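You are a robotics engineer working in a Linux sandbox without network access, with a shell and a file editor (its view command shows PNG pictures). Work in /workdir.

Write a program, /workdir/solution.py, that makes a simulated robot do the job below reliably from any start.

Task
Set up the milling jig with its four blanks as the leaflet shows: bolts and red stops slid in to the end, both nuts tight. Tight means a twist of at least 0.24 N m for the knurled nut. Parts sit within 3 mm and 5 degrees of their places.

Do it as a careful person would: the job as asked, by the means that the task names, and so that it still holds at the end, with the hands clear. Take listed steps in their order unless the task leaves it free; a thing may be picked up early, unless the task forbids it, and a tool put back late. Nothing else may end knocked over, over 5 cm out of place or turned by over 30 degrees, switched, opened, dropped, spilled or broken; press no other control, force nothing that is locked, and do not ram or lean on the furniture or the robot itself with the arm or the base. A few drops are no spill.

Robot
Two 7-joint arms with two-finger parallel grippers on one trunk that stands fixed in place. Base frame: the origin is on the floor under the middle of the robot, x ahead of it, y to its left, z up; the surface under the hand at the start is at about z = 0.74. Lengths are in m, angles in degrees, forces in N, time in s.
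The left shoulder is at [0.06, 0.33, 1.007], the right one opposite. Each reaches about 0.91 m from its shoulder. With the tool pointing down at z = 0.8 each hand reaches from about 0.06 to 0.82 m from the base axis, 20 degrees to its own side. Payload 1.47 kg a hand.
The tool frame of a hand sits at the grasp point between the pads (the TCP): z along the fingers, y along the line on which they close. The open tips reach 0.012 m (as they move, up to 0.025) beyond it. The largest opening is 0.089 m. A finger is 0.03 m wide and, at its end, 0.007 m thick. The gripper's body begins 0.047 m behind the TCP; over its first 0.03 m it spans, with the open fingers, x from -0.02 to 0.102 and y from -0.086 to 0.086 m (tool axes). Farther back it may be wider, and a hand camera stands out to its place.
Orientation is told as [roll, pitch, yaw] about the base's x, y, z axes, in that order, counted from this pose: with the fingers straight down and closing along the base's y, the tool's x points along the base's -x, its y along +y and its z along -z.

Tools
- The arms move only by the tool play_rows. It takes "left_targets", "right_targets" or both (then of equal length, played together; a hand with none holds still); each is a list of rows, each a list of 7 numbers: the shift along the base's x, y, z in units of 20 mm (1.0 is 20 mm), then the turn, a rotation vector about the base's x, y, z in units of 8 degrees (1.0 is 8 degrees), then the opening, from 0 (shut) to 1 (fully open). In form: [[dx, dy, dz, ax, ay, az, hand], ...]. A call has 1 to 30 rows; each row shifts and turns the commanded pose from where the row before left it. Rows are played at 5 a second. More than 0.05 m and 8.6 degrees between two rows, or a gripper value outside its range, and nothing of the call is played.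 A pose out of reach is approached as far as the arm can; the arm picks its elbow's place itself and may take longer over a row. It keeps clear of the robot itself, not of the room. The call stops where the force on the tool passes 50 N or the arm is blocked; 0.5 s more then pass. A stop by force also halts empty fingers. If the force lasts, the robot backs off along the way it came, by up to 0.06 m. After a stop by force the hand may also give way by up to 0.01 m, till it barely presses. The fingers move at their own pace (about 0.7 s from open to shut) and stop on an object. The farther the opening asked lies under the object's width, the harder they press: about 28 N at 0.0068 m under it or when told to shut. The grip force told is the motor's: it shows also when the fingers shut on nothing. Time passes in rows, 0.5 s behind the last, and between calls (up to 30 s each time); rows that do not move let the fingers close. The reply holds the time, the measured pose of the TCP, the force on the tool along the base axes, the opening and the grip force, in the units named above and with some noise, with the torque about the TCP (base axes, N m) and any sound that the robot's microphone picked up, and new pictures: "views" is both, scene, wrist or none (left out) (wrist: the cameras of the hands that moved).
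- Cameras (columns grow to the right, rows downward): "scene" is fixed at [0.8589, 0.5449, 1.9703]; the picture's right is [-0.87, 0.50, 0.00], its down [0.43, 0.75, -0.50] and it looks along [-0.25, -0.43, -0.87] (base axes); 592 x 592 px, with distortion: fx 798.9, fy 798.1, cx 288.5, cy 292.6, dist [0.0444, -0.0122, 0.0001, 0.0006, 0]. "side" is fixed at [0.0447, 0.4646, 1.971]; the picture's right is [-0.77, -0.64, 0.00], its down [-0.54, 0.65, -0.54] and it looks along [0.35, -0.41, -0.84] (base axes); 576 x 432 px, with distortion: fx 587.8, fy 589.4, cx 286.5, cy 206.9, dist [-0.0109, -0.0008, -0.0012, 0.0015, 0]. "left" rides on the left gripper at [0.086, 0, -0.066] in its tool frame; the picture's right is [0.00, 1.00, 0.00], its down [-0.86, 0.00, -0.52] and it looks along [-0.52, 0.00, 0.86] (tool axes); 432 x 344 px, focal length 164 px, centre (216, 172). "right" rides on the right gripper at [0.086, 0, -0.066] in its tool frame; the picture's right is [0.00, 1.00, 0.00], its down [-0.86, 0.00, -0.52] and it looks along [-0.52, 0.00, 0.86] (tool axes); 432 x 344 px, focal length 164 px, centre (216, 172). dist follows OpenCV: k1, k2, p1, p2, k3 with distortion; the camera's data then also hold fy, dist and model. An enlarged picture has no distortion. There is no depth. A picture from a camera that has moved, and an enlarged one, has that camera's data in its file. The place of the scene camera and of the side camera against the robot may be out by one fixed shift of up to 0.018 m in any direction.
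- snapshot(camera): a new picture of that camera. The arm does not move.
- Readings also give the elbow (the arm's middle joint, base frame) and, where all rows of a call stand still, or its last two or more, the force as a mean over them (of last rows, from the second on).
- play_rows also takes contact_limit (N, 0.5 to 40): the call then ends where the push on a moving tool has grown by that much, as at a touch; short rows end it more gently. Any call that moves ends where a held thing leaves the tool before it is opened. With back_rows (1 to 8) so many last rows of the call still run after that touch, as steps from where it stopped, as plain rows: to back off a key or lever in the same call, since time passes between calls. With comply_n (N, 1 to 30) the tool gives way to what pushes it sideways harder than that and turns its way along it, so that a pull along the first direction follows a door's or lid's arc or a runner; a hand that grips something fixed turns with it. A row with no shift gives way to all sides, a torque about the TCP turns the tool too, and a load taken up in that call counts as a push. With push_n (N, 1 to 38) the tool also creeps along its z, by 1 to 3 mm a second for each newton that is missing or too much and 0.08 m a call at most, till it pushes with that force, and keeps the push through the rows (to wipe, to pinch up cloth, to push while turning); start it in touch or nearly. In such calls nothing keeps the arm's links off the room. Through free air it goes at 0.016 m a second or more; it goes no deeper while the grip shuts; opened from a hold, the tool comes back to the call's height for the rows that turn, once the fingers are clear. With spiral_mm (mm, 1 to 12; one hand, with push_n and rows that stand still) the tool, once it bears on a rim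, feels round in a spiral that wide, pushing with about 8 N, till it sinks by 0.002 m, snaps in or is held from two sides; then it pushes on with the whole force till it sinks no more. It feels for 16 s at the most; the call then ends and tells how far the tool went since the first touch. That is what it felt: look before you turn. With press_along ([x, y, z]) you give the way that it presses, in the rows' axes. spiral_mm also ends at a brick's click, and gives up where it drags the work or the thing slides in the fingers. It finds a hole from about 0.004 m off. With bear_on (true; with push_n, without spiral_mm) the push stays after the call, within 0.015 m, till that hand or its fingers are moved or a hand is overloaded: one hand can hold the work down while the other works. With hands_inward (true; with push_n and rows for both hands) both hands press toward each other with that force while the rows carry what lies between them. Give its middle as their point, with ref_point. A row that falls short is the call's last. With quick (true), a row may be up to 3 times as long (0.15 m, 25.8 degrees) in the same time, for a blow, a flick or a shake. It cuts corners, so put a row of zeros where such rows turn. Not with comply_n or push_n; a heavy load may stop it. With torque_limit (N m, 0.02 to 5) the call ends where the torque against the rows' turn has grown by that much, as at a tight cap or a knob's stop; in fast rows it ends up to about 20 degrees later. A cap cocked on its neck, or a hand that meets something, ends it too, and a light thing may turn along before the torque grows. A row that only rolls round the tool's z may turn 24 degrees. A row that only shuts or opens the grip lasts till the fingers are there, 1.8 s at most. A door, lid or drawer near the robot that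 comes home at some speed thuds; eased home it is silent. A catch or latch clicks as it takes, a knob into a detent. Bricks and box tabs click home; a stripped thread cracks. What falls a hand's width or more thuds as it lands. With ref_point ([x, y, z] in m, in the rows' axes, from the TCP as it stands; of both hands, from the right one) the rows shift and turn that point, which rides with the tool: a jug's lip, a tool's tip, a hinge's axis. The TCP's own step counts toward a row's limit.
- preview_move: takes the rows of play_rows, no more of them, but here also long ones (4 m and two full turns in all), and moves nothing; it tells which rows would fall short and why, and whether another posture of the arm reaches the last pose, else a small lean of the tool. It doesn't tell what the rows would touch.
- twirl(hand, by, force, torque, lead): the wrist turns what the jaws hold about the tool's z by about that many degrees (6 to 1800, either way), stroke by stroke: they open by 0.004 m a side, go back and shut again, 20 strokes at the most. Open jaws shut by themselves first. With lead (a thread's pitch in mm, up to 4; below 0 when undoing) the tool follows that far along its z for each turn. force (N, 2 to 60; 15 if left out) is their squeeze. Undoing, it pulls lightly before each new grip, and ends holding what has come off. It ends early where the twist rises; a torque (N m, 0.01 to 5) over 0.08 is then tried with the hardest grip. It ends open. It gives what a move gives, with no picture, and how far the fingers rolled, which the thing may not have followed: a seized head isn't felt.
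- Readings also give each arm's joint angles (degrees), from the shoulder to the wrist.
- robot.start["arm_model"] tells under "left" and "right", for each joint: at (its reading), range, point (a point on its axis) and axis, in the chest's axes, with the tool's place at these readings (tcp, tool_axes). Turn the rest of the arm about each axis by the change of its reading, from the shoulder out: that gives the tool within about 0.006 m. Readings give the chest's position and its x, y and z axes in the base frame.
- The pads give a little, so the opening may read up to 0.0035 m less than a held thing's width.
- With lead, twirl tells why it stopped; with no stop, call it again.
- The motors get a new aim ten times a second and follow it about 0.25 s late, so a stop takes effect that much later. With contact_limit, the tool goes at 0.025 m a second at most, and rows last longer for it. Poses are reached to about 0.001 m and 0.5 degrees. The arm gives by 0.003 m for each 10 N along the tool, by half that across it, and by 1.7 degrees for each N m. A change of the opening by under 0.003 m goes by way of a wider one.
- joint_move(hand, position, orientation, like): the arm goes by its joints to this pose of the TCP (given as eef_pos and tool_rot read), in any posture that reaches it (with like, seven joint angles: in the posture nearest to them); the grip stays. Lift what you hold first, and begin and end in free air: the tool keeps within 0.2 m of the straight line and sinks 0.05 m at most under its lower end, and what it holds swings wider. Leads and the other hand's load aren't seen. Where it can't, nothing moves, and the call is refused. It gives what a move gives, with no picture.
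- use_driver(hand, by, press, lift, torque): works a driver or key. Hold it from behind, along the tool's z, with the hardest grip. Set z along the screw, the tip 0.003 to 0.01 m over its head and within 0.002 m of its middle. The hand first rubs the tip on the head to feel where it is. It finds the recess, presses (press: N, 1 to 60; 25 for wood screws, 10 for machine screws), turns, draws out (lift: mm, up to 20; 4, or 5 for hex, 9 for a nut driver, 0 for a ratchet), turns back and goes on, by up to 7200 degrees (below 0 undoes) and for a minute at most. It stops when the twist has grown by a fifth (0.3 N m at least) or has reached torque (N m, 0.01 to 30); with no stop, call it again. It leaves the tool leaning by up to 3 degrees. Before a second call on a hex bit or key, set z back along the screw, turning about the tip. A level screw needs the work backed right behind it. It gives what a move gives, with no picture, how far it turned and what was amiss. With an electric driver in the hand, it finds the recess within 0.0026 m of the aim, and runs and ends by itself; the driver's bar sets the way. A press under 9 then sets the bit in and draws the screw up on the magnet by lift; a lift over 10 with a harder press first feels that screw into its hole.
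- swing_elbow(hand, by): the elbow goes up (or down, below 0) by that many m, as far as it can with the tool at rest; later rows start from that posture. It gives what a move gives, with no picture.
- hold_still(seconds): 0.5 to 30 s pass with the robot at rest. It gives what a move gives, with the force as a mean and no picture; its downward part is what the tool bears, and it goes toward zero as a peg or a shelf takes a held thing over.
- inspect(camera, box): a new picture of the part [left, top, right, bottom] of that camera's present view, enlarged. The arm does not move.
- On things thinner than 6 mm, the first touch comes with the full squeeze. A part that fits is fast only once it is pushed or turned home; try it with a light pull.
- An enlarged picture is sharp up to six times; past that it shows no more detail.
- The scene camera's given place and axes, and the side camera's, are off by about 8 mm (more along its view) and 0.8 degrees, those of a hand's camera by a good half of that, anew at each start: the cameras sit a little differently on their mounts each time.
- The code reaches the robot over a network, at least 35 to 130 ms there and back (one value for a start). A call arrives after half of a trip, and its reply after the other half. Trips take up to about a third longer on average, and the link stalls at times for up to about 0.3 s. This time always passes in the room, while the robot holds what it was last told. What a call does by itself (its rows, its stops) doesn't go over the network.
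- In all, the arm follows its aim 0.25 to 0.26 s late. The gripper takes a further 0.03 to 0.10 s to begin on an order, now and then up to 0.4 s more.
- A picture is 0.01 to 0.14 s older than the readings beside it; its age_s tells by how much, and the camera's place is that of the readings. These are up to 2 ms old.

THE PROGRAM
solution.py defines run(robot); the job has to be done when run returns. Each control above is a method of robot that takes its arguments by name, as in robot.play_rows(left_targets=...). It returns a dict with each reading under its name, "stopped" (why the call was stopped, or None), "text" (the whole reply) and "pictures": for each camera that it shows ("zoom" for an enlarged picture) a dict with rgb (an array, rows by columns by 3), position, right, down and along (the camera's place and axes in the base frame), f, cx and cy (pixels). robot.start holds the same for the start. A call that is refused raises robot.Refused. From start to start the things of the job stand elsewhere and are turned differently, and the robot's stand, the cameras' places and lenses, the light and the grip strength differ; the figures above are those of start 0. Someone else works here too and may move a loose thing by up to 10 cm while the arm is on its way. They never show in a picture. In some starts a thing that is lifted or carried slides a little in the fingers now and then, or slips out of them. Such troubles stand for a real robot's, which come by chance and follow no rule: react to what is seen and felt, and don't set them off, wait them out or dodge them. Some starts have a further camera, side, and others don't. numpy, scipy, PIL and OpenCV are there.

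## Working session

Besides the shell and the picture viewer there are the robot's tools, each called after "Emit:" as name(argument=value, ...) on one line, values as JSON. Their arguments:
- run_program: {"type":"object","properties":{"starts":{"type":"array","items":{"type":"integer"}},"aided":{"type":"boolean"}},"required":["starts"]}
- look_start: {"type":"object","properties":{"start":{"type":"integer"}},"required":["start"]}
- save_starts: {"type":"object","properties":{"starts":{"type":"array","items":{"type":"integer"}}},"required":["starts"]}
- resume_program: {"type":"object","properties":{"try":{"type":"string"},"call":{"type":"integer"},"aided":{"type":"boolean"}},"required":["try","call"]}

Start 0 reads:
clock: 0.0
left_eef_pos: [0.4476, 0.1181, 1.0181]
left_tool_rot: [0.0, 0.0, 0.0]
left_ft_force: [-0.9, 0.4, 0.5]
left_moment: [0.0, -0.04, 0.01]
left_opening: 0.0883
left_grip_force: 0.1
left_joint angles: [41.8, -7.1, -12.4, 116.1, -1.6, 70.9, -150.0]
left_elbow: [0.0743, 0.3294, 1.3037]
right_eef_pos: [0.4926, -0.3031, 0.9962]
right_tool_rot: [0.0, 0.0, 0.0]
right_ft_force: [-0.1, -0.2, 0.2]
right_moment: [-0.01, 0.01, 0.0]
right_opening: 0.089
right_grip_force: 0.1
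right_joint angles: [78.7, -23.2, -66.2, 119.9, -22.3, 71.3, -158.2]
right_elbow: [0.0904, -0.4321, 1.2846]
chest position: [0.0, -0.0, 1.0068]
chest axes: [[1.0, 0.0004, 0.0], [-0.0004, 1.0, 0.0], [0.0, 0.0, 1.0]]
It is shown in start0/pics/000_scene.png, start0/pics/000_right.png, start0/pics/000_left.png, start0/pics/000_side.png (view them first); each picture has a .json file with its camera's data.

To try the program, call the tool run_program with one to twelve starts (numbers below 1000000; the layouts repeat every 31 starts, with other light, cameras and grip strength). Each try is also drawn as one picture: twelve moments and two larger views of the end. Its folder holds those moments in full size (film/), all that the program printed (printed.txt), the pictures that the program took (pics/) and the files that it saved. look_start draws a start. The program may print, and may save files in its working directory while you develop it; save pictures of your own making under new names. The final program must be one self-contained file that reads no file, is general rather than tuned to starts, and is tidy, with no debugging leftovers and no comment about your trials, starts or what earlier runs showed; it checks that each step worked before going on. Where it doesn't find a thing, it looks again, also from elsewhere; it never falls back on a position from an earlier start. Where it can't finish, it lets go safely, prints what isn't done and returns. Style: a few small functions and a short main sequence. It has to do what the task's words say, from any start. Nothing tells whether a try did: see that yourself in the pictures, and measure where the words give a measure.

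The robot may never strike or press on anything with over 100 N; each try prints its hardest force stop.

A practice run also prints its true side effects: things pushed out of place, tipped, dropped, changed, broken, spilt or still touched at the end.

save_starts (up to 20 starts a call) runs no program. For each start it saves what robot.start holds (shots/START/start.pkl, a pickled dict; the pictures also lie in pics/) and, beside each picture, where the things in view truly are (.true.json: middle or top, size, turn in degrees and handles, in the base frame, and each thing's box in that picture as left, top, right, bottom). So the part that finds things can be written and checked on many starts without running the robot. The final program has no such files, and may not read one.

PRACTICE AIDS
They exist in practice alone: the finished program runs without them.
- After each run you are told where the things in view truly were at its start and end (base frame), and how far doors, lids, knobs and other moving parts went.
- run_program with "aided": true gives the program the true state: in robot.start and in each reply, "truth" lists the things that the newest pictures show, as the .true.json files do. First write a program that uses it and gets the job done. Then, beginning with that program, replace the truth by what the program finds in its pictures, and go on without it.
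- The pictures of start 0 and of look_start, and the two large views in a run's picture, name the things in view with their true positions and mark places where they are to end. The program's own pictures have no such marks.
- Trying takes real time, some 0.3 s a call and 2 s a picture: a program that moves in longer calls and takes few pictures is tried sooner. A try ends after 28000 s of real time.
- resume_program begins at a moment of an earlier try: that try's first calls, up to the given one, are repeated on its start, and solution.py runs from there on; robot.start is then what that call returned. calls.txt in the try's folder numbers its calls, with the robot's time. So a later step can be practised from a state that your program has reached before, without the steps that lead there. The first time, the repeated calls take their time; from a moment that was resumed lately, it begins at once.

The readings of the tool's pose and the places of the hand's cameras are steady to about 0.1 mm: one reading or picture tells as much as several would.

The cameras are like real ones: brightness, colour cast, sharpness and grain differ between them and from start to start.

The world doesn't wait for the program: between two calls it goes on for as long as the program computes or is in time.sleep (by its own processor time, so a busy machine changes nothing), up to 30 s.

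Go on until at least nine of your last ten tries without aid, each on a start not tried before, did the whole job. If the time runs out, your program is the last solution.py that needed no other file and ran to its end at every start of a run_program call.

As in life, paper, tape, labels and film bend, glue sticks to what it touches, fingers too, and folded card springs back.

```bash
cd /workdir; ls -laR . | head -50; for f in start0/pics/*.json; do echo $f; cat $f; echo; done; nproc; free -g
```

```text
.:
total 16
drwxr-xr-x  4 agent agent 4096 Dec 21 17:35 .
drwxr-xr-x 22 root  root  4096 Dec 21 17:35 ..
drwxr-xr-x  2 agent agent 4096 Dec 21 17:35 pics
drwxr-xr-x  3 agent agent 4096 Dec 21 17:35 start0

./pics:
total 8
drwxr-xr-x 2 agent agent 4096 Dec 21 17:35 .
drwxr-xr-x 4 agent agent 4096 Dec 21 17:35 ..

./start0:
total 12
drwxr-xr-x 3 agent agent 4096 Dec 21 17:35 .
drwxr-xr-x 4 agent agent 4096 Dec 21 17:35 ..
drwxr-xr-x 2 agent agent 4096 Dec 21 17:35 pics

./start0/pics:
total 1228
drwxr-xr-x 2 agent agent   4096 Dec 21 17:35 .
drwxr-xr-x 3 agent agent   4096 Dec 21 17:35 ..
-rw-r--r-- 1 agent agent    192 Jan  1  1970 000_left.json
-rw-r--r-- 1 agent agent 219265 Jan  1  1970 000_left.png
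-rw-r--r-- 1 agent agent    190 Jan  1  1970 000_right.json
-rw-r--r-- 1 agent agent 191487 Jan  1  1970 000_right.png
-rw-r--r-- 1 agent agent    276 Jan  1  1970 000_scene.json
-rw-r--r-- 1 agent agent 469881 Jan  1  1970 000_scene.png
-rw-r--r-- 1 agent agent    275 Jan  1  1970 000_side.json
-rw-r--r-- 1 agent agent 345947 Jan  1  1970 000_side.png
start0/pics/000_left.json
{"position": [0.3597, 0.1182, 1.0851], "right": [-0.0007, 1.0, 0.0002], "down": [0.856, 0.0005, 0.5169], "along": [0.5169, 0.0005, -0.856], "f": 163.5, "cx": 216.0, "cy": 172.0, "age_s": 0.05}
start0/pics/000_right.json
{"position": [0.4067, -0.3039, 1.0631], "right": [-0.0006, 1.0, -0.0003], "down": [0.856, 0.0007, 0.517], "along": [0.517, 0.0, -0.856], "f": 163.5, "cx": 216.0, "cy": 172.0, "age_s": 0.047}
start0/pics/000_scene.json
{"position": [0.8589, 0.5449, 1.9703], "right": [-0.8675, 0.4974, 0.0], "down": [0.4316, 0.7527, -0.4971], "along": [-0.2473, -0.4313, -0.8677], "f": 798.9, "cx": 288.5, "cy": 292.6, "fy": 798.1, "dist": [0.0444, -0.0122, 0.0001, 0.0006, 0], "model": "radial", "age_s": 0.108}
start0/pics/000_side.json
{"position": [0.0447, 0.4646, 1.971], "right": [-0.7675, -0.641, 0.0], "down": [-0.5398, 0.6463, -0.5394], "along": [0.3458, -0.414, -0.842], "f": 587.8, "cx": 286.5, "cy": 206.9, "fy": 589.4, "dist": [-0.0109, -0.0008, -0.0012, 0.0015, 0], "model": "radial", "age_s": 0.055}
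2
               total        used        free      shared  buff/cache   available
Mem:               3           0           3           0           0           3
Swap:              0           0           0
```

View /workdir/start0/pics/000_scene.png

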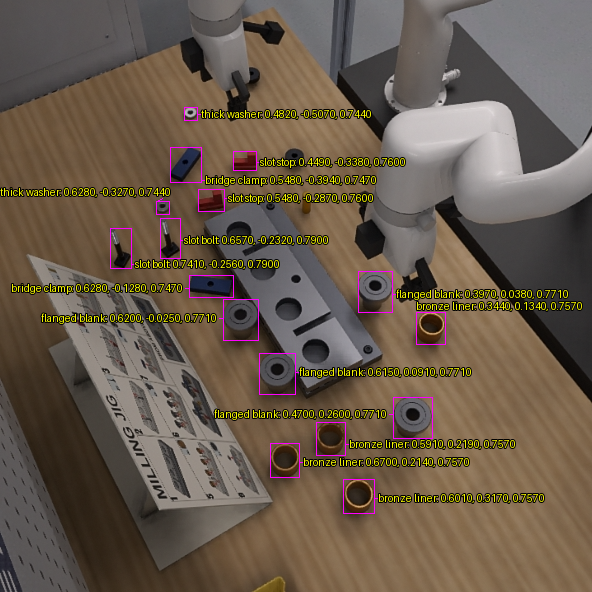

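View /workdir/start0/pics/000_right.png

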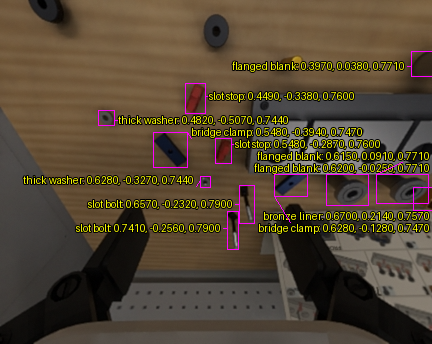

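View /workdir/start0/pics/000_left.png

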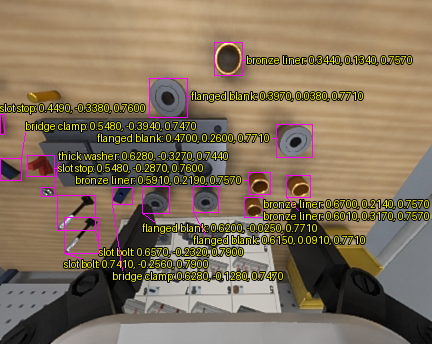

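View /workdir/start0/pics/000_side.png

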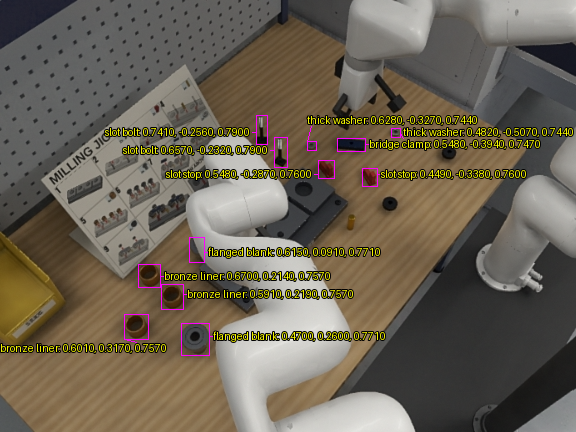

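Emit:
save_starts(starts=[0,1,2,3,4,5,6,7,8,9,10,11])

```text
shots/0: start.pkl, pics/000_scene.true.json, pics/000_right.true.json, pics/000_left.true.json, pics/000_side.true.json
shots/1: start.pkl, pics/000_scene.true.json, pics/000_right.true.json, pics/000_left.true.json, pics/000_side.true.json
shots/2: start.pkl, pics/000_scene.true.json, pics/000_right.true.json, pics/000_left.true.json, pics/000_side.true.json
shots/3: start.pkl, pics/000_scene.true.json, pics/000_right.true.json, pics/000_left.true.json, pics/000_side.true.json
shots/4: start.pkl, pics/000_scene.true.json, pics/000_right.true.json, pics/000_left.true.json, pics/000_side.true.json
shots/5: start.pkl, pics/000_scene.true.json, pics/000_right.true.json, pics/000_left.true.json, pics/000_side.true.json
shots/6: start.pkl, pics/000_scene.true.json, pics/000_right.true.json, pics/000_left.true.json, pics/000_side.true.json
shots/7: start.pkl, pics/000_scene.true.json, pics/000_right.true.json, pics/000_left.true.json, pics/000_side.true.json
shots/8: start.pkl, pics/000_scene.true.json, pics/000_right.true.json, pics/000_left.true.json, pics/000_side.true.json
shots/9: start.pkl, pics/000_scene.true.json, pics/000_right.true.json, pics/000_left.true.json, pics/000_side.true.json
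shots/10: start.pkl, pics/000_scene.true.json, pics/000_right.true.json, pics/000_left.true.json, pics/000_side.true.json
shots/11: start.pkl, pics/000_scene.true.json, pics/000_right.true.json, pics/000_left.true.json, pics/000_side.true.json
```

```bash
cd /workdir; ls -R shots | head -40; cat shots/0/pics/*scene.true.json; python3 -c "
import pickle,sys
d=pickle.load(open('shots/0/start.pkl','rb'))
for k,v in d.items():
    if k!='pictures': print(k,':',v)
print(sys.version)
import cv2,scipy,numpy;print(cv2.__version__,scipy.__version__,numpy.__version__)
"; pip list 2>/dev/null
```

```text
shots:
0
1
10
11
2
3
4
5
6
7
8
9

shots/0:
pics
start.pkl

shots/0/pics:
000_left.json
000_left.png
000_left.true.json
000_right.json
000_right.png
000_right.true.json
000_scene.json
000_scene.png
000_scene.true.json
000_side.json
000_side.png
000_side.true.json

shots/1:
pics
start.pkl

shots/1/pics:
000_left.json
000_left.png
000_left.true.json
{"time_s": 0.0, "things": [{"name": "bronze liner", "centre": [0.591, 0.219, 0.757], "size": [0.044, 0.044, 0.034], "yaw": -118.0, "tilt": 0, "foot_top_z": [0.74, 0.774], "box": [316, 422, 345, 455]}, {"name": "flanged blank", "centre": [0.47, 0.26, 0.771], "size": [0.058, 0.058, 0.062], "yaw": -69.0, "tilt": 0, "foot_top_z": [0.74, 0.802], "box": [393, 397, 432, 438]}, {"name": "bronze liner", "centre": [0.344, 0.134, 0.757], "size": [0.044, 0.044, 0.034], "yaw": -148.0, "tilt": 0, "foot_top_z": [0.74, 0.774], "box": [416, 312, 445, 344]}, {"name": "flanged blank", "centre": [0.397, 0.038, 0.771], "size": [0.058, 0.058, 0.062], "yaw": 137.0, "tilt": 0, "foot_top_z": [0.74, 0.802], "box": [358, 271, 392, 312]}, {"name": "bronze liner", "centre": [0.67, 0.214, 0.757], "size": [0.044, 0.044, 0.034], "yaw": 25.0, "tilt": 0, "foot_top_z": [0.74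, 0.774], "box": [270, 443, 299, 477]}, {"name": "flanged blank", "centre": [0.62, -0.025, 0.771], "size": [0.058, 0.058, 0.062], "yaw": 150.0, "tilt": 0, "foot_top_z": [0.74, 0.802], "box": [223, 299, 258, 340]}, {"name": "bronze liner", "centre": [0.601, 0.317, 0.757], "size": [0.044, 0.044, 0.034], "yaw": -80.0, "tilt": 0, "foot_top_z": [0.74, 0.774], "box": [343, 479, 374, 513]}, {"name": "flanged blank", "centre": [0.615, 0.091, 0.771], "size": [0.058, 0.058, 0.062], "yaw": 164.0, "tilt": 0, "foot_top_z": [0.74, 0.802], "box": [259, 353, 295, 394]}, {"name": "slot bolt", "centre": [0.657, -0.232, 0.79], "size": [0.02, 0.028, 0.1], "yaw": -80.0, "tilt": 0, "foot_top_z": [0.74, 0.84], "box": [160, 218, 180, 258]}, {"name": "slot stop", "centre": [0.548, -0.287, 0.76], "size": [0.02, 0.045, 0.04], "yaw": -109.0, "tilt": 0, "foot_top_z": [0.74, 0.78], "box": [198, 189, 224, 211]}, {"name": "bridge clamp", "centre": [0.548, -0.394, 0.747], "size": [0.072, 0.026, 0.014], "yaw": -147.0, "tilt": 0, "foot_top_z": [0.74, 0.754], "box": [170, 147, 201, 182]}, {"name": "thick washer", "centre": [0.628, -0.327, 0.744], "size": [0.025, 0.025, 0.008], "yaw": -70.0, "tilt": 0, "foot_top_z": [0.74, 0.748], "box": [156, 201, 169, 214]}, {"name": "slot bolt", "centre": [0.741, -0.256, 0.79], "size": [0.02, 0.028, 0.1], "yaw": -51.0, "tilt": 0, "foot_top_z": [0.74, 0.84], "box": [110, 228, 131, 268]}, {"name": "slot stop", "centre": [0.449, -0.338, 0.76], "size": [0.02, 0.045, 0.04], "yaw": -118.0, "tilt": 0, "foot_top_z": [0.74, 0.78], "box": [233, 151, 256, 170]}, {"name": "bridge clamp", "centre": [0.628, -0.128, 0.747], "size": [0.072, 0.026, 0.014], "yaw": -38.0, "tilt": 0, "foot_top_z": [0.74, 0.754], "box": [189, 275, 233, 297]}, {"name": "thick washer", "centre": [0.482, -0.507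, 0.744], "size": [0.025, 0.025, 0.008], "yaw": -58.0, "tilt": 0, "foot_top_z": [0.74, 0.748], "box": [184, 107, 197, 120]}]}stopped : None
text : clock: 0.0
left_eef_pos: [0.4476, 0.1181, 1.0181]
left_tool_rot: [0.0, 0.0, 0.0]
left_ft_force: [-0.9, 0.4, 0.5]
left_moment: [0.0, -0.04, 0.01]
left_opening: 0.0883
left_grip_force: 0.1
left_joint angles: [41.8, -7.1, -12.4, 116.1, -1.6, 70.9, -150.0]
left_elbow: [0.0743, 0.3294, 1.3037]
right_eef_pos: [0.4926, -0.3031, 0.9962]
right_tool_rot: [0.0, 0.0, 0.0]
right_ft_force: [-0.1, -0.2, 0.2]
right_moment: [-0.01, 0.01, 0.0]
right_opening: 0.089
right_grip_force: 0.1
right_joint angles: [78.7, -23.2, -66.2, 119.9, -22.3, 71.3, -158.2]
right_elbow: [0.0904, -0.4321, 1.2846]
chest position: [0.0, -0.0, 1.0068]
chest axes: [[1.0, 0.0004, 0.0], [-0.0004, 1.0, 0.0], [0.0, 0.0, 1.0]]
clock : 0.0
left_eef_pos : [0.4476, 0.1181, 1.0181]
left_tool_rot : [0.0, 0.0, 0.0]
left_ft_force : [-0.9, 0.4, 0.5]
left_moment : [0.0, -0.04, 0.01]
left_opening : 0.0883
left_grip_force : 0.1
left_joint angles : [41.8, -7.1, -12.4, 116.1, -1.6, 70.9, -150.0]
left_elbow : [0.0743, 0.3294, 1.3037]
right_eef_pos : [0.4926, -0.3031, 0.9962]
right_tool_rot : [0.0, 0.0, 0.0]
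right_ft_force : [-0.1, -0.2, 0.2]
right_moment : [-0.01, 0.01, 0.0]
right_opening : 0.089
right_grip_force : 0.1
right_joint angles : [78.7, -23.2, -66.2, 119.9, -22.3, 71.3, -158.2]
right_elbow : [0.0904, -0.4321, 1.2846]
chest position : [0.0, -0.0, 1.0068]
chest axes : [[1.0, 0.0004, 0.0], [-0.0004, 1.0, 0.0], [0.0, 0.0, 1.0]]
arm_model : {'left': {'at': [41.83, -7.09, -12.42, 116.07, -1.61, 70.86, -149.96], 'range': [[-175.0, 175.0], [-116.0, 118.0], [-175.0, 175.0], [-3.0, 181.0], [-175.0, 175.0], [-95.0, 178.0], [-175.0, 175.0]], 'point': [[0.06, 0.33, 0.0], [0.06, 0.33, 0.0], [0.0331, 0.3541, 0.2908], [0.0785, 0.3286, 0.2971], [0.3817, 0.1558, 0.258], [0.3817, 0.1558, 0.258], [0.4475, 0.1178, 0.161]], 'axis': [[0.0, 0.0, -1.0], [0.6669, 0.7452, 0.0], [0.0919, -0.0823, -0.9924], [0.4922, 0.8701, -0.0265], [-0.8179, 0.4727, 0.3279], [0.5004, 0.8658, 0.0001], [0.0, -0.0001, 1.0]], 'slides': [False, False, False, False, False, False, False], 'tcp': [0.4475, 0.1178, 0.0112], 'tool_axes': [[-1.0, -0.0003, 0.0], [-0.0003, 1.0, 0.0001], [0.0, 0.0001, -1.0]]}, 'right': {'at': [78.69, -23.17, -66.18, 119.86, -22.34, 71.33, -158.18], 'range': [[-175.0, 175.0], [-116.0, 118.0], [-175.0, 175.0], [-3.0, 181.0], [-175.0, 175.0], [-95.0, 178.0], [-175.0, 175.0]], 'point': [[0.06, -0.33, 0.0], [0.06, -0.33, 0.0], [0.0374, -0.4431, 0.2694], [0.0883, -0.4334, 0.2777], [0.4218, -0.3315, 0.236], [0.4218, -0.3315, 0.236], [0.4923, -0.3032, 0.1391]], 'axis': [[0.0, 0.0, 1.0], [-0.9806, 0.1961, 0.0], [-0.0772, -0.3859, 0.9193], [-0.2311, 0.9039, 0.36], [0.8795, 0.3523, -0.32], [-0.3719, 0.9283, -0.0001], [0.0002, 0.0, -1.0]], 'slides': [False, False, False, False, False, False, False], 'tcp': [0.4924, -0.3032, -0.0107], 'tool_axes': [[-1.0, -0.0003, -0.0002], [-0.0003, 1.0, 0.0], [0.0002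, 0.0, -1.0]]}}
3.13.15 (main, Aug  5 2026, 12:25:43) [GCC 15.3.0]
4.12.0 1.16.1 2.3.5
```

```bash
cd /workdir; python3 -c "
import cv2,numpy as np
ims=[cv2.imread(f'shots/{i}/pics/000_scene.png') for i in range(12)]
print([i.shape for i in ims])
ims=[cv2.resize(i,(592,592)) for i in ims]
cv2.imwrite('pics/m1.png',np.vstack([np.hstack(ims[0:3]),np.hstack(ims[3:6])]))
cv2.imwrite('pics/m2.png',np.vstack([np.hstack(ims[6:9]),np.hstack(ims[9:12])]))
"; for i in 0 1 2 3 4 5 6 7 8 9 10 11; do cat shots/$i/pics/000_scene.json; echo; done; python3 -c "import torch" ; python3 -c "import sklearn"; python3 -c "import matplotlib"; python3 -c "import numba"; which gcc cc g++; python3 -c "import mujoco"
```

```text
[(592, 592, 3), (592, 592, 3), (592, 592, 3), (592, 592, 3), (592, 592, 3), (592, 592, 3), (592, 592, 3), (592, 592, 3), (592, 592, 3), (592, 592, 3), (592, 592, 3), (592, 592, 3)]
{"position": [0.8589, 0.5449, 1.9703], "right": [-0.8675, 0.4974, 0.0], "down": [0.4316, 0.7527, -0.4971], "along": [-0.2473, -0.4313, -0.8677], "f": 798.9, "cx": 288.5, "cy": 292.6, "fy": 798.1, "dist": [0.0444, -0.0122, 0.0001, 0.0006, 0], "model": "radial", "age_s": 0.108}
{"position": [0.047, 1.1065, 1.7738], "right": [-0.8983, -0.4393, 0.0], "down": [-0.2861, 0.5851, -0.7588], "along": [0.3333, -0.6817, -0.6513], "f": 769.5, "cx": 288.5, "cy": 292.6, "fy": 768.7, "dist": [0.0444, -0.0122, 0.0001, 0.0006, 0], "model": "radial", "age_s": 0.117}
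{"position": [0.3494, 0.9002, 1.4967], "right": [-0.9508, -0.3097, 0.0], "down": [-0.2151, 0.6605, -0.7194], "along": [0.2228, -0.684, -0.6946], "f": 575.1, "cx": 288.5, "cy": 292.6, "fy": 574.5, "dist": [0.0444, -0.0122, 0.0001, 0.0006, 0], "model": "radial", "age_s": 0.03}
{"position": [0.2816, -0.8803, 1.462], "right": [0.929, -0.3701, 0.0], "down": [-0.2578, -0.6471, -0.7175], "along": [0.2655, 0.6665, -0.6966], "f": 591.1, "cx": 288.5, "cy": 292.6, "fy": 590.5, "dist": [0.0444, -0.0122, 0.0001, 0.0006, 0], "model": "radial", "age_s": 0.09}
{"position": [0.3448, -0.8144, 1.4874], "right": [0.9491, -0.315, 0.0], "down": [-0.2081, -0.6272, -0.7505], "along": [0.2364, 0.7123, -0.6609], "f": 568.8, "cx": 288.5, "cy": 292.6, "fy": 568.2, "dist": [0.0444, -0.0122, 0.0001, 0.0006, 0], "model": "radial", "age_s": 0.027}
{"position": [0.3151, 1.0155, 1.6363], "right": [-0.9948, -0.1015, 0.0], "down": [-0.0629, 0.6167, -0.7847], "along": [0.0797, -0.7806, -0.6199], "f": 767.9, "cx": 288.5, "cy": 292.6, "fy": 767.0, "dist": [0.0444, -0.0122, 0.0001, 0.0006, 0], "model": "radial", "age_s": 0.055}
{"position": [0.233, 0.7029, 1.4467], "right": [-0.9455, -0.3258, 0.0], "down": [-0.222, 0.6442, -0.7319], "along": [0.2384, -0.692, -0.6814], "f": 567.1, "cx": 288.5, "cy": 292.6, "fy": 566.5, "dist": [0.0444, -0.0122, 0.0001, 0.0006, 0], "model": "radial", "age_s": 0.048}
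{"position": [0.2036, -0.7373, 1.4348], "right": [0.8921, -0.4518, 0.0], "down": [-0.2883, -0.5694, -0.7699], "along": [0.3478, 0.6868, -0.6382], "f": 524.4, "cx": 288.5, "cy": 292.6, "fy": 523.8, "dist": [0.0444, -0.0122, 0.0001, 0.0006, 0], "model": "radial", "age_s": 0.058}
{"position": [0.7154, -0.6622, 1.5176], "right": [0.9553, 0.2957, 0.0], "down": [0.2198, -0.7101, -0.669], "along": [-0.1978, 0.639, -0.7433], "f": 543.9, "cx": 288.5, "cy": 292.6, "fy": 543.3, "dist": [0.0444, -0.0122, 0.0001, 0.0006, 0], "model": "radial", "age_s": 0.104}
{"position": [0.1772, 0.774, 1.4165], "right": [-0.8506, -0.5258, 0.0], "down": [-0.3281, 0.5309, -0.7813], "along": [0.4108, -0.6646, -0.6241], "f": 557.1, "cx": 288.5, "cy": 292.6, "fy": 556.5, "dist": [0.0444, -0.0122, 0.0001, 0.0006, 0], "model": "radial", "age_s": 0.038}
{"position": [0.9498, -0.4071, 1.6458], "right": [0.7234, 0.6904, 0.0], "down": [0.5567, -0.5833, -0.5915], "along": [-0.4083, 0.4279, -0.8063], "f": 605.7, "cx": 288.5, "cy": 292.6, "fy": 605.1, "dist": [0.0444, -0.0122, 0.0001, 0.0006, 0], "model": "radial", "age_s": 0.094}
{"position": [0.7174, -0.7193, 1.5361], "right": [0.9576, 0.2881, 0.0], "down": [0.218, -0.7247, -0.6537], "along": [-0.1883, 0.626, -0.7568], "f": 574.6, "cx": 288.5, "cy": 292.6, "fy": 574.0, "dist": [0.0444, -0.0122, 0.0001, 0.0006, 0], "model": "radial", "age_s": 0.107}Traceback (most recent call last):
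  File "<string>", line 1, in <module>
    import torch
ModuleNotFoundError: No module named 'torch'
Traceback (most recent call last):
  File "<string>", line 1, in <module>
    import sklearn
ModuleNotFoundError: No module named 'sklearn'
Traceback (most recent call last):
  File "<string>", line 1, in <module>
    import matplotlib
ModuleNotFoundError: No module named 'matplotlib'
Traceback (most recent call last):
  File "<string>", line 1, in <module>
    import numba
ModuleNotFoundError: No module named 'numba'
which: no gcc in (/usr/local/sbin:/usr/local/bin:/usr/sbin:/usr/bin:/sbin:/bin)
which: no cc in (/usr/local/sbin:/usr/local/bin:/usr/sbin:/usr/bin:/sbin:/bin)
which: no g++ in (/usr/local/sbin:/usr/local/bin:/usr/sbin:/usr/bin:/sbin:/bin)
```

View /workdir/pics/m1.png

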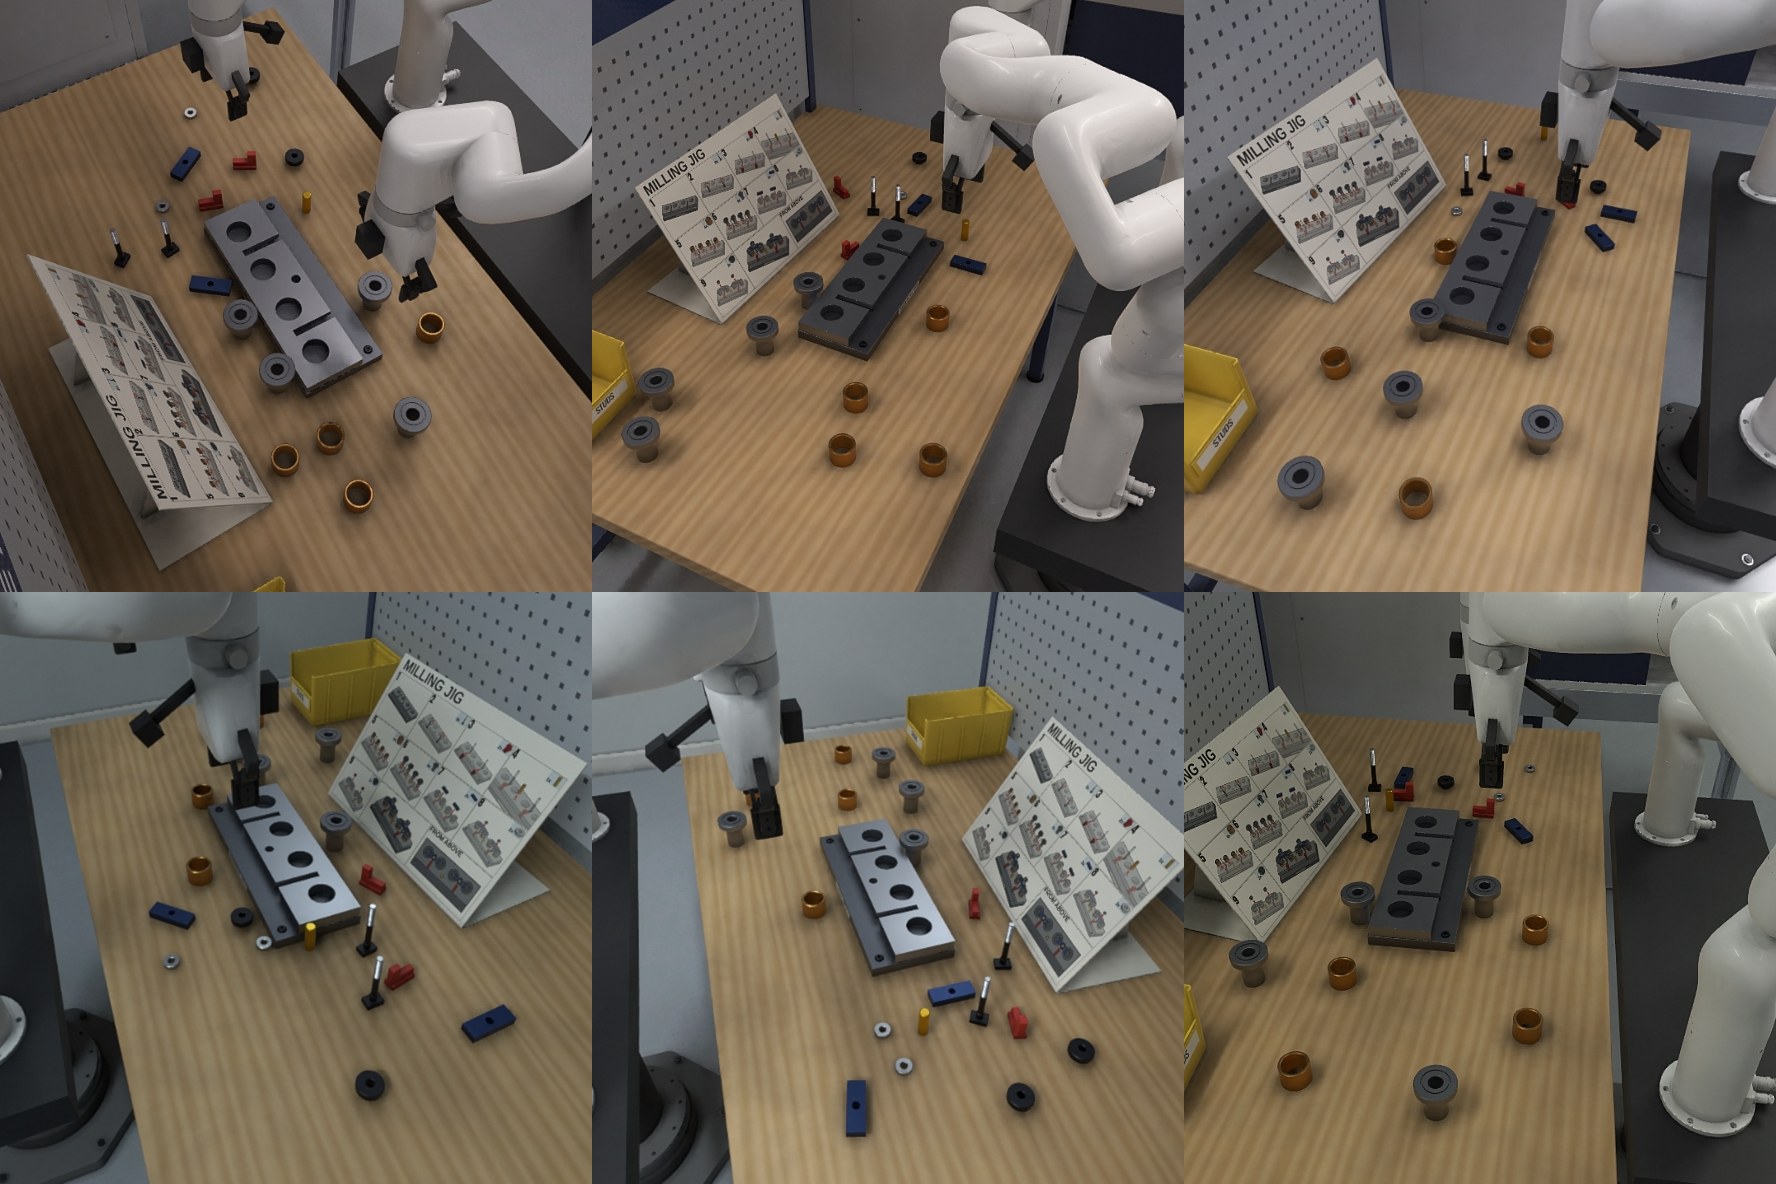

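View /workdir/pics/m2.png

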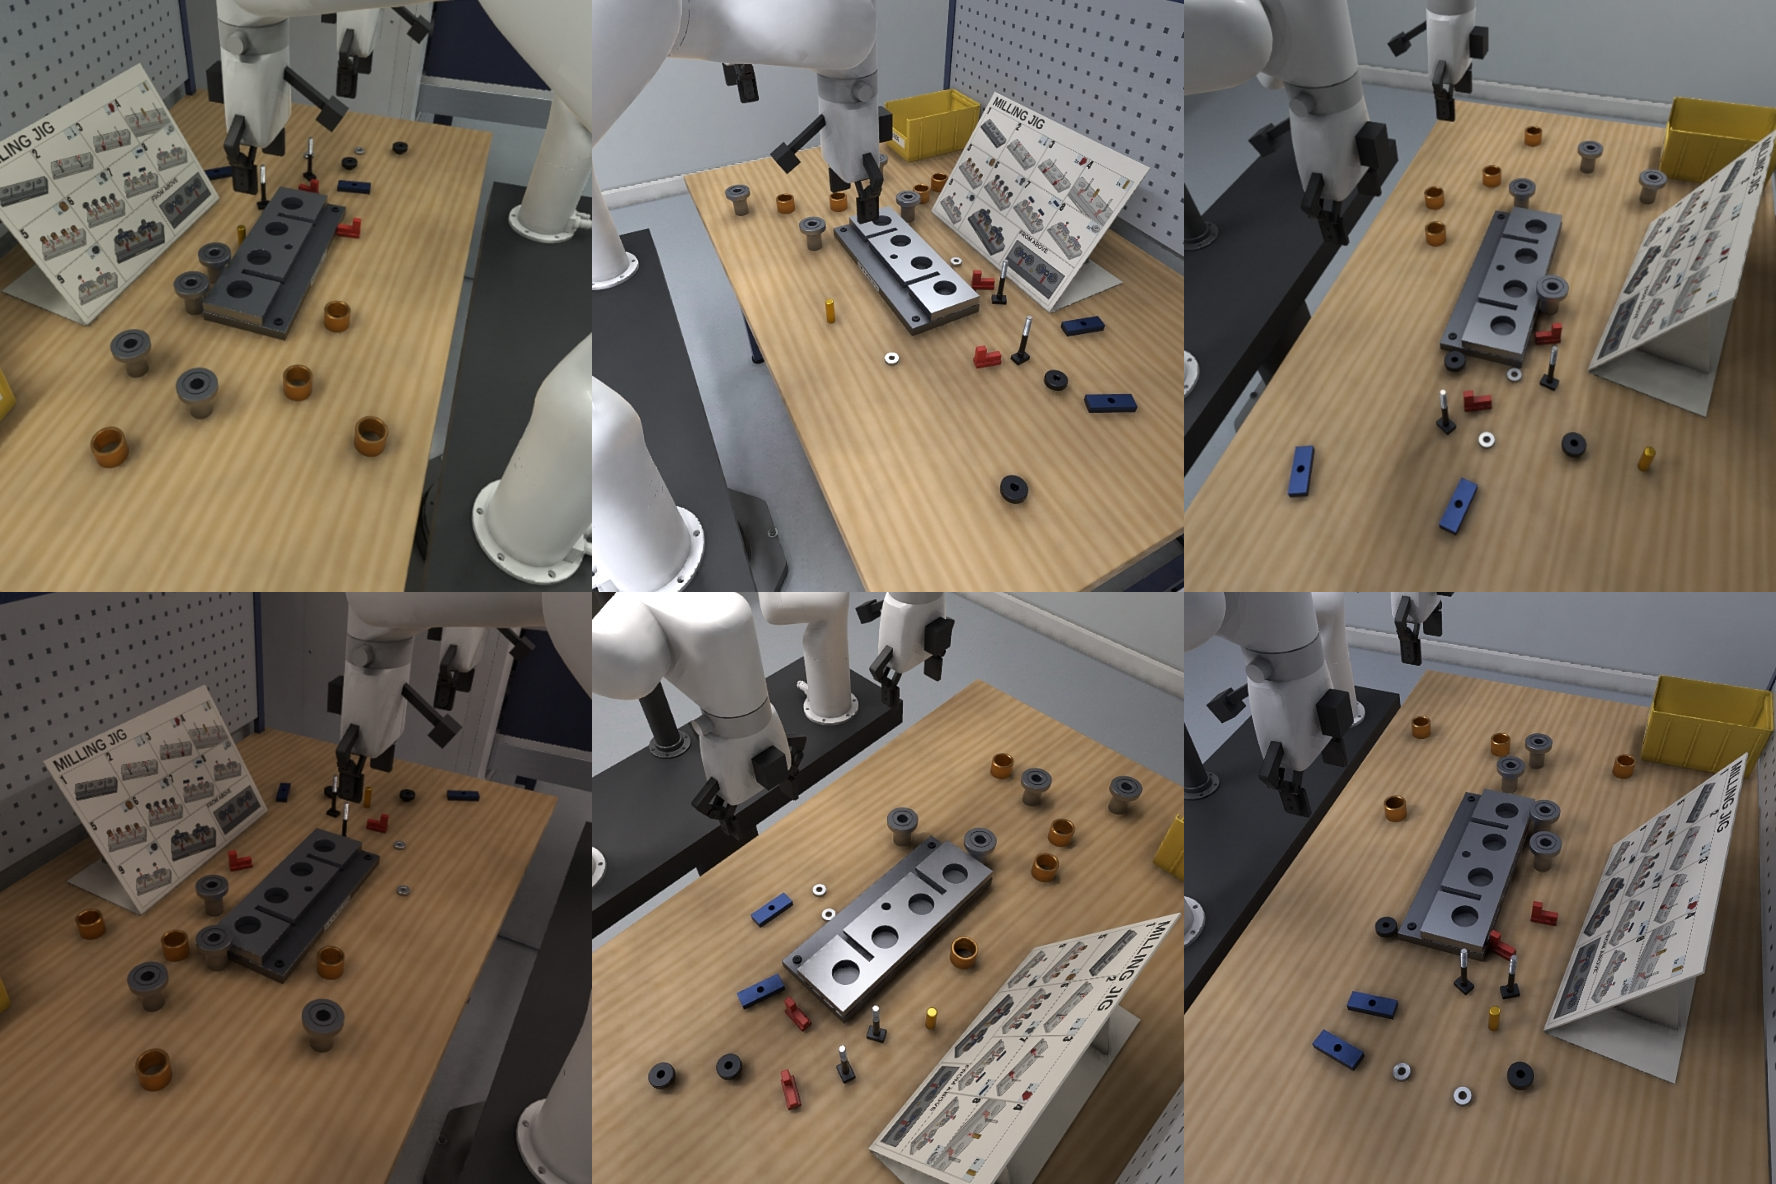

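```bash
cd /workdir; cat > solution.py <<'EOF'
import numpy as np, cv2, pickle
def run(robot):
    print(robot.start.keys())
    print(robot.start.get('truth'))
    def z(name, cam, box):
        r = robot.inspect(camera=cam, box=box)
        p = r['pictures']['zoom']
        print(name, p['rgb'].shape, {k:v for k,v in p.items() if k!='rgb'}, r['clock'])
        cv2.imwrite(name+'.png', p['rgb'][:,:,::-1])
        return r
    r = z('leaf', 'scene', [35, 85, 255, 330])
    print(r['text'])
    for i,(x,y) in enumerate([(40,150),(110,110),(160,90),(70,210),(130,170),(180,150),(100,240),(150,210),(170,180)]):
        z('leaf%d'%i, 'scene', [x,y,x+90,y+90])
    z('jig','scene',[190,200,370,380])
EOF
```

```text
(no output)
```

Emit:
run_program(starts=[1], aided=true)

```text
start 1: the program crashed; ended at 0 s after 1 calls; force stops 0; side effects: none; picture: runs/002_start1/film.png
truly, at the start (base frame, m): bronze liner middle [0.293, 0.4, 0.757], turned 17.0 degrees; flanged blank middle [0.662, 0.146, 0.771], turned -23.0 degrees; bronze liner middle [0.432, 0.446, 0.757], turned -71.0 degrees; flanged blank middle [0.72, 0.577, 0.771], turned 94.0 degrees; bronze liner middle [0.412, 0.091, 0.757], turned 123.0 degrees; flanged blank middle [0.765, 0.481, 0.771], turned -164.0 degrees; bronze liner middle [0.463, 0.337, 0.757], turned 46.0 degrees; flanged blank middle [0.675, 0.292, 0.771], turned -59.0 degrees; slot bolt middle [0.685, -0.188, 0.79], turned -66.0 degrees; slot stop middle [0.663, -0.034, 0.76], turned 164.0 degrees; bridge clamp middle [0.421, -0.099, 0.747], turned -180.0 degrees; thick washer middle [0.654, -0.279, 0.744], turned -142.0 degrees; slot bolt middle [0.621, -0.182, 0.79], turned -99.0 degrees; slot stop middle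 [0.788, -0.228, 0.76], turned 63.0 degrees; bridge clamp middle [0.6, -0.257, 0.747], turned 85.0 degrees; thick washer middle [0.545, -0.306, 0.744], turned 159.0 degrees
truly, at the end (base frame, m): bronze liner middle [0.293, 0.4, 0.757], turned 17.0 degrees; flanged blank middle [0.662, 0.146, 0.771], turned -23.0 degrees; bronze liner middle [0.432, 0.446, 0.757], turned -71.0 degrees; flanged blank middle [0.72, 0.577, 0.771], turned 94.0 degrees; bronze liner middle [0.412, 0.091, 0.757], turned 123.0 degrees; flanged blank middle [0.765, 0.481, 0.771], turned -164.0 degrees; bronze liner middle [0.463, 0.337, 0.757], turned 46.0 degrees; flanged blank middle [0.675, 0.292, 0.771], turned -59.0 degrees; slot bolt middle [0.685, -0.188, 0.79], turned -66.0 degrees; slot stop middle [0.663, -0.034, 0.76], turned 164.0 degrees; bridge clamp middle [0.421, -0.099, 0.747], turned -180.0 degrees; thick washer middle [0.654, -0.279, 0.744], turned -142.0 degrees; slot bolt middle [0.621, -0.182, 0.79], turned -99.0 degrees; slot stop middle [0.788, -0.228, 0.76], turned 63.0 degrees; bridge clamp middle [0.6, -0.257, 0.747], turned 85.0 degrees; thick washer middle [0.545, -0.306, 0.744], turned 159.0 degrees
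0.757], 'size': [0.044, 0.044, 0.034], 'yaw': -71.0, 'tilt': 0, 'foot_top_z': [0.74, 0.774]}, {'name': 'flanged blank', 'centre': [0.72, 0.577, 0.771], 'size': [0.058, 0.058, 0.062], 'yaw': 94.0, 'tilt': 0, 'foot_top_z': [0.74, 0.802]}, {'name': 'bronze liner', 'centre': [0.412, 0.091, 0.757], 'size': [0.044, 0.044, 0.034], 'yaw': 123.0, 'tilt': 0, 'foot_top_z': [0.74, 0.774]}, {'name': 'flanged blank', 'centre': [0.765, 0.481, 0.771], 'size': [0.058, 0.058, 0.062], 'yaw': -164.0, 'tilt': 0, 'foot_top_z': [0.74, 0.802]}, {'name': 'bronze liner', 'centre': [0.463, 0.337, 0.757], 'size': [0.044, 0.044, 0.034], 'yaw': 46.0, 'tilt': 0, 'foot_top_z': [0.74, 0.774]}, {'name': 'flanged blank', 'centre': [0.675, 0.292, 0.771], 'size': [0.058, 0.058, 0.062], 'yaw': -59.0, 'tilt': 0, 'foot_top_z': [0.74, 0.802]}, {'name': 'slot bolt', 'centre': [0.685, -0.188, 0.79], 'size': [0.02, 0.028, 0.1], 'yaw': -66.0, 'tilt': 0, 'foot_top_z': [0.74, 0.84]}, {'name': 'slot stop', 'centre': [0.663, -0.034, 0.76], 'size': [0.02, 0.045, 0.04], 'yaw': 164.0, 'tilt': 0, 'foot_top_z': [0.74, 0.78]}, {'name': 'bridge clamp', 'centre': [0.421, -0.099, 0.747], 'size': [0.072, 0.026, 0.014], 'yaw': -180.0, 'tilt': 0, 'foot_top_z': [0.74, 0.754]}, {'name': 'thick washer', 'centre': [0.654, -0.279, 0.744], 'size': [0.025, 0.025, 0.008], 'yaw': -142.0, 'tilt': 0, 'foot_top_z': [0.74, 0.748]}, {'name': 'slot bolt', 'centre': [0.621, -0.182, 0.79], 'size': [0.02, 0.028, 0.1], 'yaw': -99.0, 'tilt': 0, 'foot_top_z': [0.74, 0.84]}, {'name': 'slot stop', 'centre': [0.788, -0.228, 0.76], 'size': [0.02, 0.045, 0.04], 'yaw': 63.0, 'tilt': 0, 'foot_top_z': [0.74, 0.78]}, {'name': 'bridge clamp', 'centre': [0.6, -0.257, 0.747], 'size': [0.072, 0.026, 0.014], 'yaw': 85.0, 'tilt': 0, 'foot_top_z': [0.74, 0.754]}, {'name':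 'thick washer', 'centre': [0.545, -0.306, 0.744], 'size': [0.025, 0.025, 0.008], 'yaw': 159.0, 'tilt': 0, 'foot_top_z': [0.74, 0.748]}]
Traceback (most recent call last):
  File "solution.py", line 11, in run
    r = z('leaf', 'scene', [35, 85, 255, 330])
  File "solution.py", line 8, in z
    print(name, p['rgb'].shape, {k:v for k,v in p.items() if k!='rgb'}, r['clock'])
                                                                        ~^^^^^^^^^
KeyError: 'clock'
```

```bash
cd /workdir; sed -i "s/, r\['clock'\])/, r.keys())/" solution.py; ls -R runs | head -30; cat runs/002_start1/printed.txt | head -c 1000
```

```text
runs:
002_start1

runs/002_start1:
calls.txt
film
film.png
pics
printed.txt
solution.py

runs/002_start1/film:
00_0s.png
01_0s.png
02_0s.png
03_0s.png
04_0s.png
05_0s.png
06_0s.png
07_0s.png
08_0s.png
09_0s.png
10_0s.png
11_0s.png

runs/002_start1/pics:
000_left.json
000_left.png
000_right.json
000_right.png
dict_keys(['stopped', 'text', 'clock', 'left_eef_pos', 'left_tool_rot', 'left_ft_force', 'left_moment', 'left_opening', 'left_grip_force', 'left_joint angles', 'left_elbow', 'right_eef_pos', 'right_tool_rot', 'right_ft_force', 'right_moment', 'right_opening', 'right_grip_force', 'right_joint angles', 'right_elbow', 'chest position', 'chest axes', 'truth', 'pictures', 'arm_model'])
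[{'name': 'bronze liner', 'centre': [0.293, 0.4, 0.757], 'size': [0.044, 0.044, 0.034], 'yaw': 17.0, 'tilt': 0, 'foot_top_z': [0.74, 0.774]}, {'name': 'flanged blank', 'centre': [0.662, 0.146, 0.771], 'size': [0.058, 0.058, 0.062], 'yaw': -23.0, 'tilt': 0, 'foot_top_z': [0.74, 0.802]}, {'name': 'bronze liner', 'centre': [0.432, 0.446, 0.757], 'size': [0.044, 0.044, 0.034], 'yaw': -71.0, 'tilt': 0, 'foot_top_z': [0.74, 0.774]}, {'name': 'flanged blank', 'centre': [0.72, 0.577, 0.771], 'size': [0.058, 0.058, 0.062], 'yaw': 94.0, 'tilt': 0, 'foot_top_z': [0.74, 0.802]}, {'name': 'bronze liner', 'centre': [0.412,
```

Emit:
run_program(starts=[1])

```text
start 1: the program ran to its end; ended at 1 s after 11 calls; force stops 0; side effects: none; picture: runs/003_start1/film.png
truly, at the start (base frame, m): bronze liner middle [0.293, 0.4, 0.757], turned 17.0 degrees; flanged blank middle [0.662, 0.146, 0.771], turned -23.0 degrees; bronze liner middle [0.432, 0.446, 0.757], turned -71.0 degrees; flanged blank middle [0.72, 0.577, 0.771], turned 94.0 degrees; bronze liner middle [0.412, 0.091, 0.757], turned 123.0 degrees; flanged blank middle [0.765, 0.481, 0.771], turned -164.0 degrees; bronze liner middle [0.463, 0.337, 0.757], turned 46.0 degrees; flanged blank middle [0.675, 0.292, 0.771], turned -59.0 degrees; slot bolt middle [0.685, -0.188, 0.79], turned -66.0 degrees; slot stop middle [0.663, -0.034, 0.76], turned 164.0 degrees; bridge clamp middle [0.421, -0.099, 0.747], turned -180.0 degrees; thick washer middle [0.654, -0.279, 0.744], turned -142.0 degrees; slot bolt middle [0.621, -0.182, 0.79], turned -99.0 degrees; slot stop middle [0.788, -0.228, 0.76], turned 63.0 degrees; bridge clamp middle [0.6, -0.257, 0.747], turned 85.0 degrees; thick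 washer middle [0.545, -0.306, 0.744], turned 159.0 degrees
truly, at the end (base frame, m): bronze liner middle [0.293, 0.4, 0.757], turned 17.0 degrees; flanged blank middle [0.662, 0.146, 0.771], turned -23.0 degrees; bronze liner middle [0.432, 0.446, 0.757], turned -71.0 degrees; flanged blank middle [0.72, 0.577, 0.771], turned 94.0 degrees; bronze liner middle [0.412, 0.091, 0.757], turned 123.0 degrees; flanged blank middle [0.765, 0.481, 0.771], turned -164.0 degrees; bronze liner middle [0.463, 0.337, 0.757], turned 46.0 degrees; flanged blank middle [0.675, 0.292, 0.771], turned -59.0 degrees; slot bolt middle [0.685, -0.188, 0.79], turned -66.0 degrees; slot stop middle [0.663, -0.034, 0.76], turned 164.0 degrees; bridge clamp middle [0.421, -0.099, 0.747], turned -180.0 degrees; thick washer middle [0.654, -0.279, 0.744], turned -142.0 degrees; slot bolt middle [0.621, -0.182, 0.79], turned -99.0 degrees; slot stop middle [0.788, -0.228, 0.76], turned 63.0 degrees; bridge clamp middle [0.6, -0.257, 0.747], turned 85.0 degrees; thick washer middle [0.545, -0.306, 0.744], turned 159.0 degrees
'text', '6.59 times; it has an f, cx and cy of its own', 'pictures'])
leaf3 (592, 592, 3) {'position': array([0.047 , 1.1065, 1.7738]), 'right': array([-0.8983, -0.4393,  0.    ]), 'down': array([-0.2861,  0.5851, -0.7588]), 'along': array([ 0.3333, -0.6817, -0.6513]), 'f': 5062.4, 'cx': 1434.8, 'cy': 543.2, 'age_s': 0.131} dict_keys(['stopped', 'text', '6.58 times; it has an f, cx and cy of its own', 'pictures'])
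leaf4 (592, 592, 3) {'position': array([0.047 , 1.1065, 1.7738]), 'right': array([-0.8983, -0.4393,  0.    ]), 'down': array([-0.2861,  0.5851, -0.7588]), 'along': array([ 0.3333, -0.6817, -0.6513]), 'f': 5057.7, 'cx': 1041.1, 'cy': 805.8, 'age_s': 0.131} dict_keys(['stopped', 'text', '6.57 times; it has an f, cx and cy of its own', 'pictures'])
leaf5 (592, 592, 3) {'position': array([0.047 , 1.1065, 1.7738]), 'right': array([-0.8983, -0.4393,  0.    ]), 'down': array([-0.2861,  0.5851, -0.7588]), 'along': array([ 0.3333, -0.6817, -0.6513]), 'f': 5062.4, 'cx': 713.3, 'cy': 937.9, 'age_s': 0.121} dict_keys(['stopped', 'text', '6.58 times; it has an f, cx and cy of its own', 'pictures'])
leaf6 (592, 592, 3) {'position': array([0.047 , 1.1065, 1.7738]), 'right': array([-0.8983, -0.4393,  0.    ]), 'down': array([-0.2861,  0.5851, -0.7588]), 'along': array([ 0.3333, -0.6817, -0.6513]), 'f': 5062.4, 'cx': 1238.5, 'cy': 345.9, 'age_s': 0.107} dict_keys(['stopped', 'text', '6.58 times; it has an f, cx and cy of its own', 'pictures'])
leaf7 (592, 592, 3) {'position': array([0.047 , 1.1065, 1.7738]), 'right': array([-0.8983, -0.4393,  0.    ]), 'down': array([-0.2861,  0.5851, -0.7588]), 'along': array([ 0.3333, -0.6817, -0.6513]), 'f': 5057.7, 'cx': 910.0, 'cy': 543.3, 'age_s': 0.116} dict_keys(['stopped', 'text', '6.57 times; it has an f, cx and cy of its own', 'pictures'])
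leaf8 (592, 592, 3) {'position': array([0.047 , 1.1065, 1.7738]), 'right': array([-0.8983, -0.4393,  0.    ]), 'down': array([-0.2861,  0.5851, -0.7588]), 'along': array([ 0.3333, -0.6817, -0.6513]), 'f': 5062.4, 'cx': 779.2, 'cy': 740.5, 'age_s': 0.116} dict_keys(['stopped', 'text', '6.58 times; it has an f, cx and cy of its own', 'pictures'])
jig (592, 592, 3) {'position': array([0.047 , 1.1065, 1.7738]), 'right': array([-0.8983, -0.4393,  0.    ]), 'down': array([-0.2861,  0.5851, -0.7588]), 'along': array([ 0.3333, -0.6817, -0.6513]), 'f': 2530.0, 'cx': 323.9, 'cy': 304.4, 'age_s': 0.126} dict_keys(['stopped', 'text', '3.29 times; it has an f, cx and cy of its own', 'pictures'])
```

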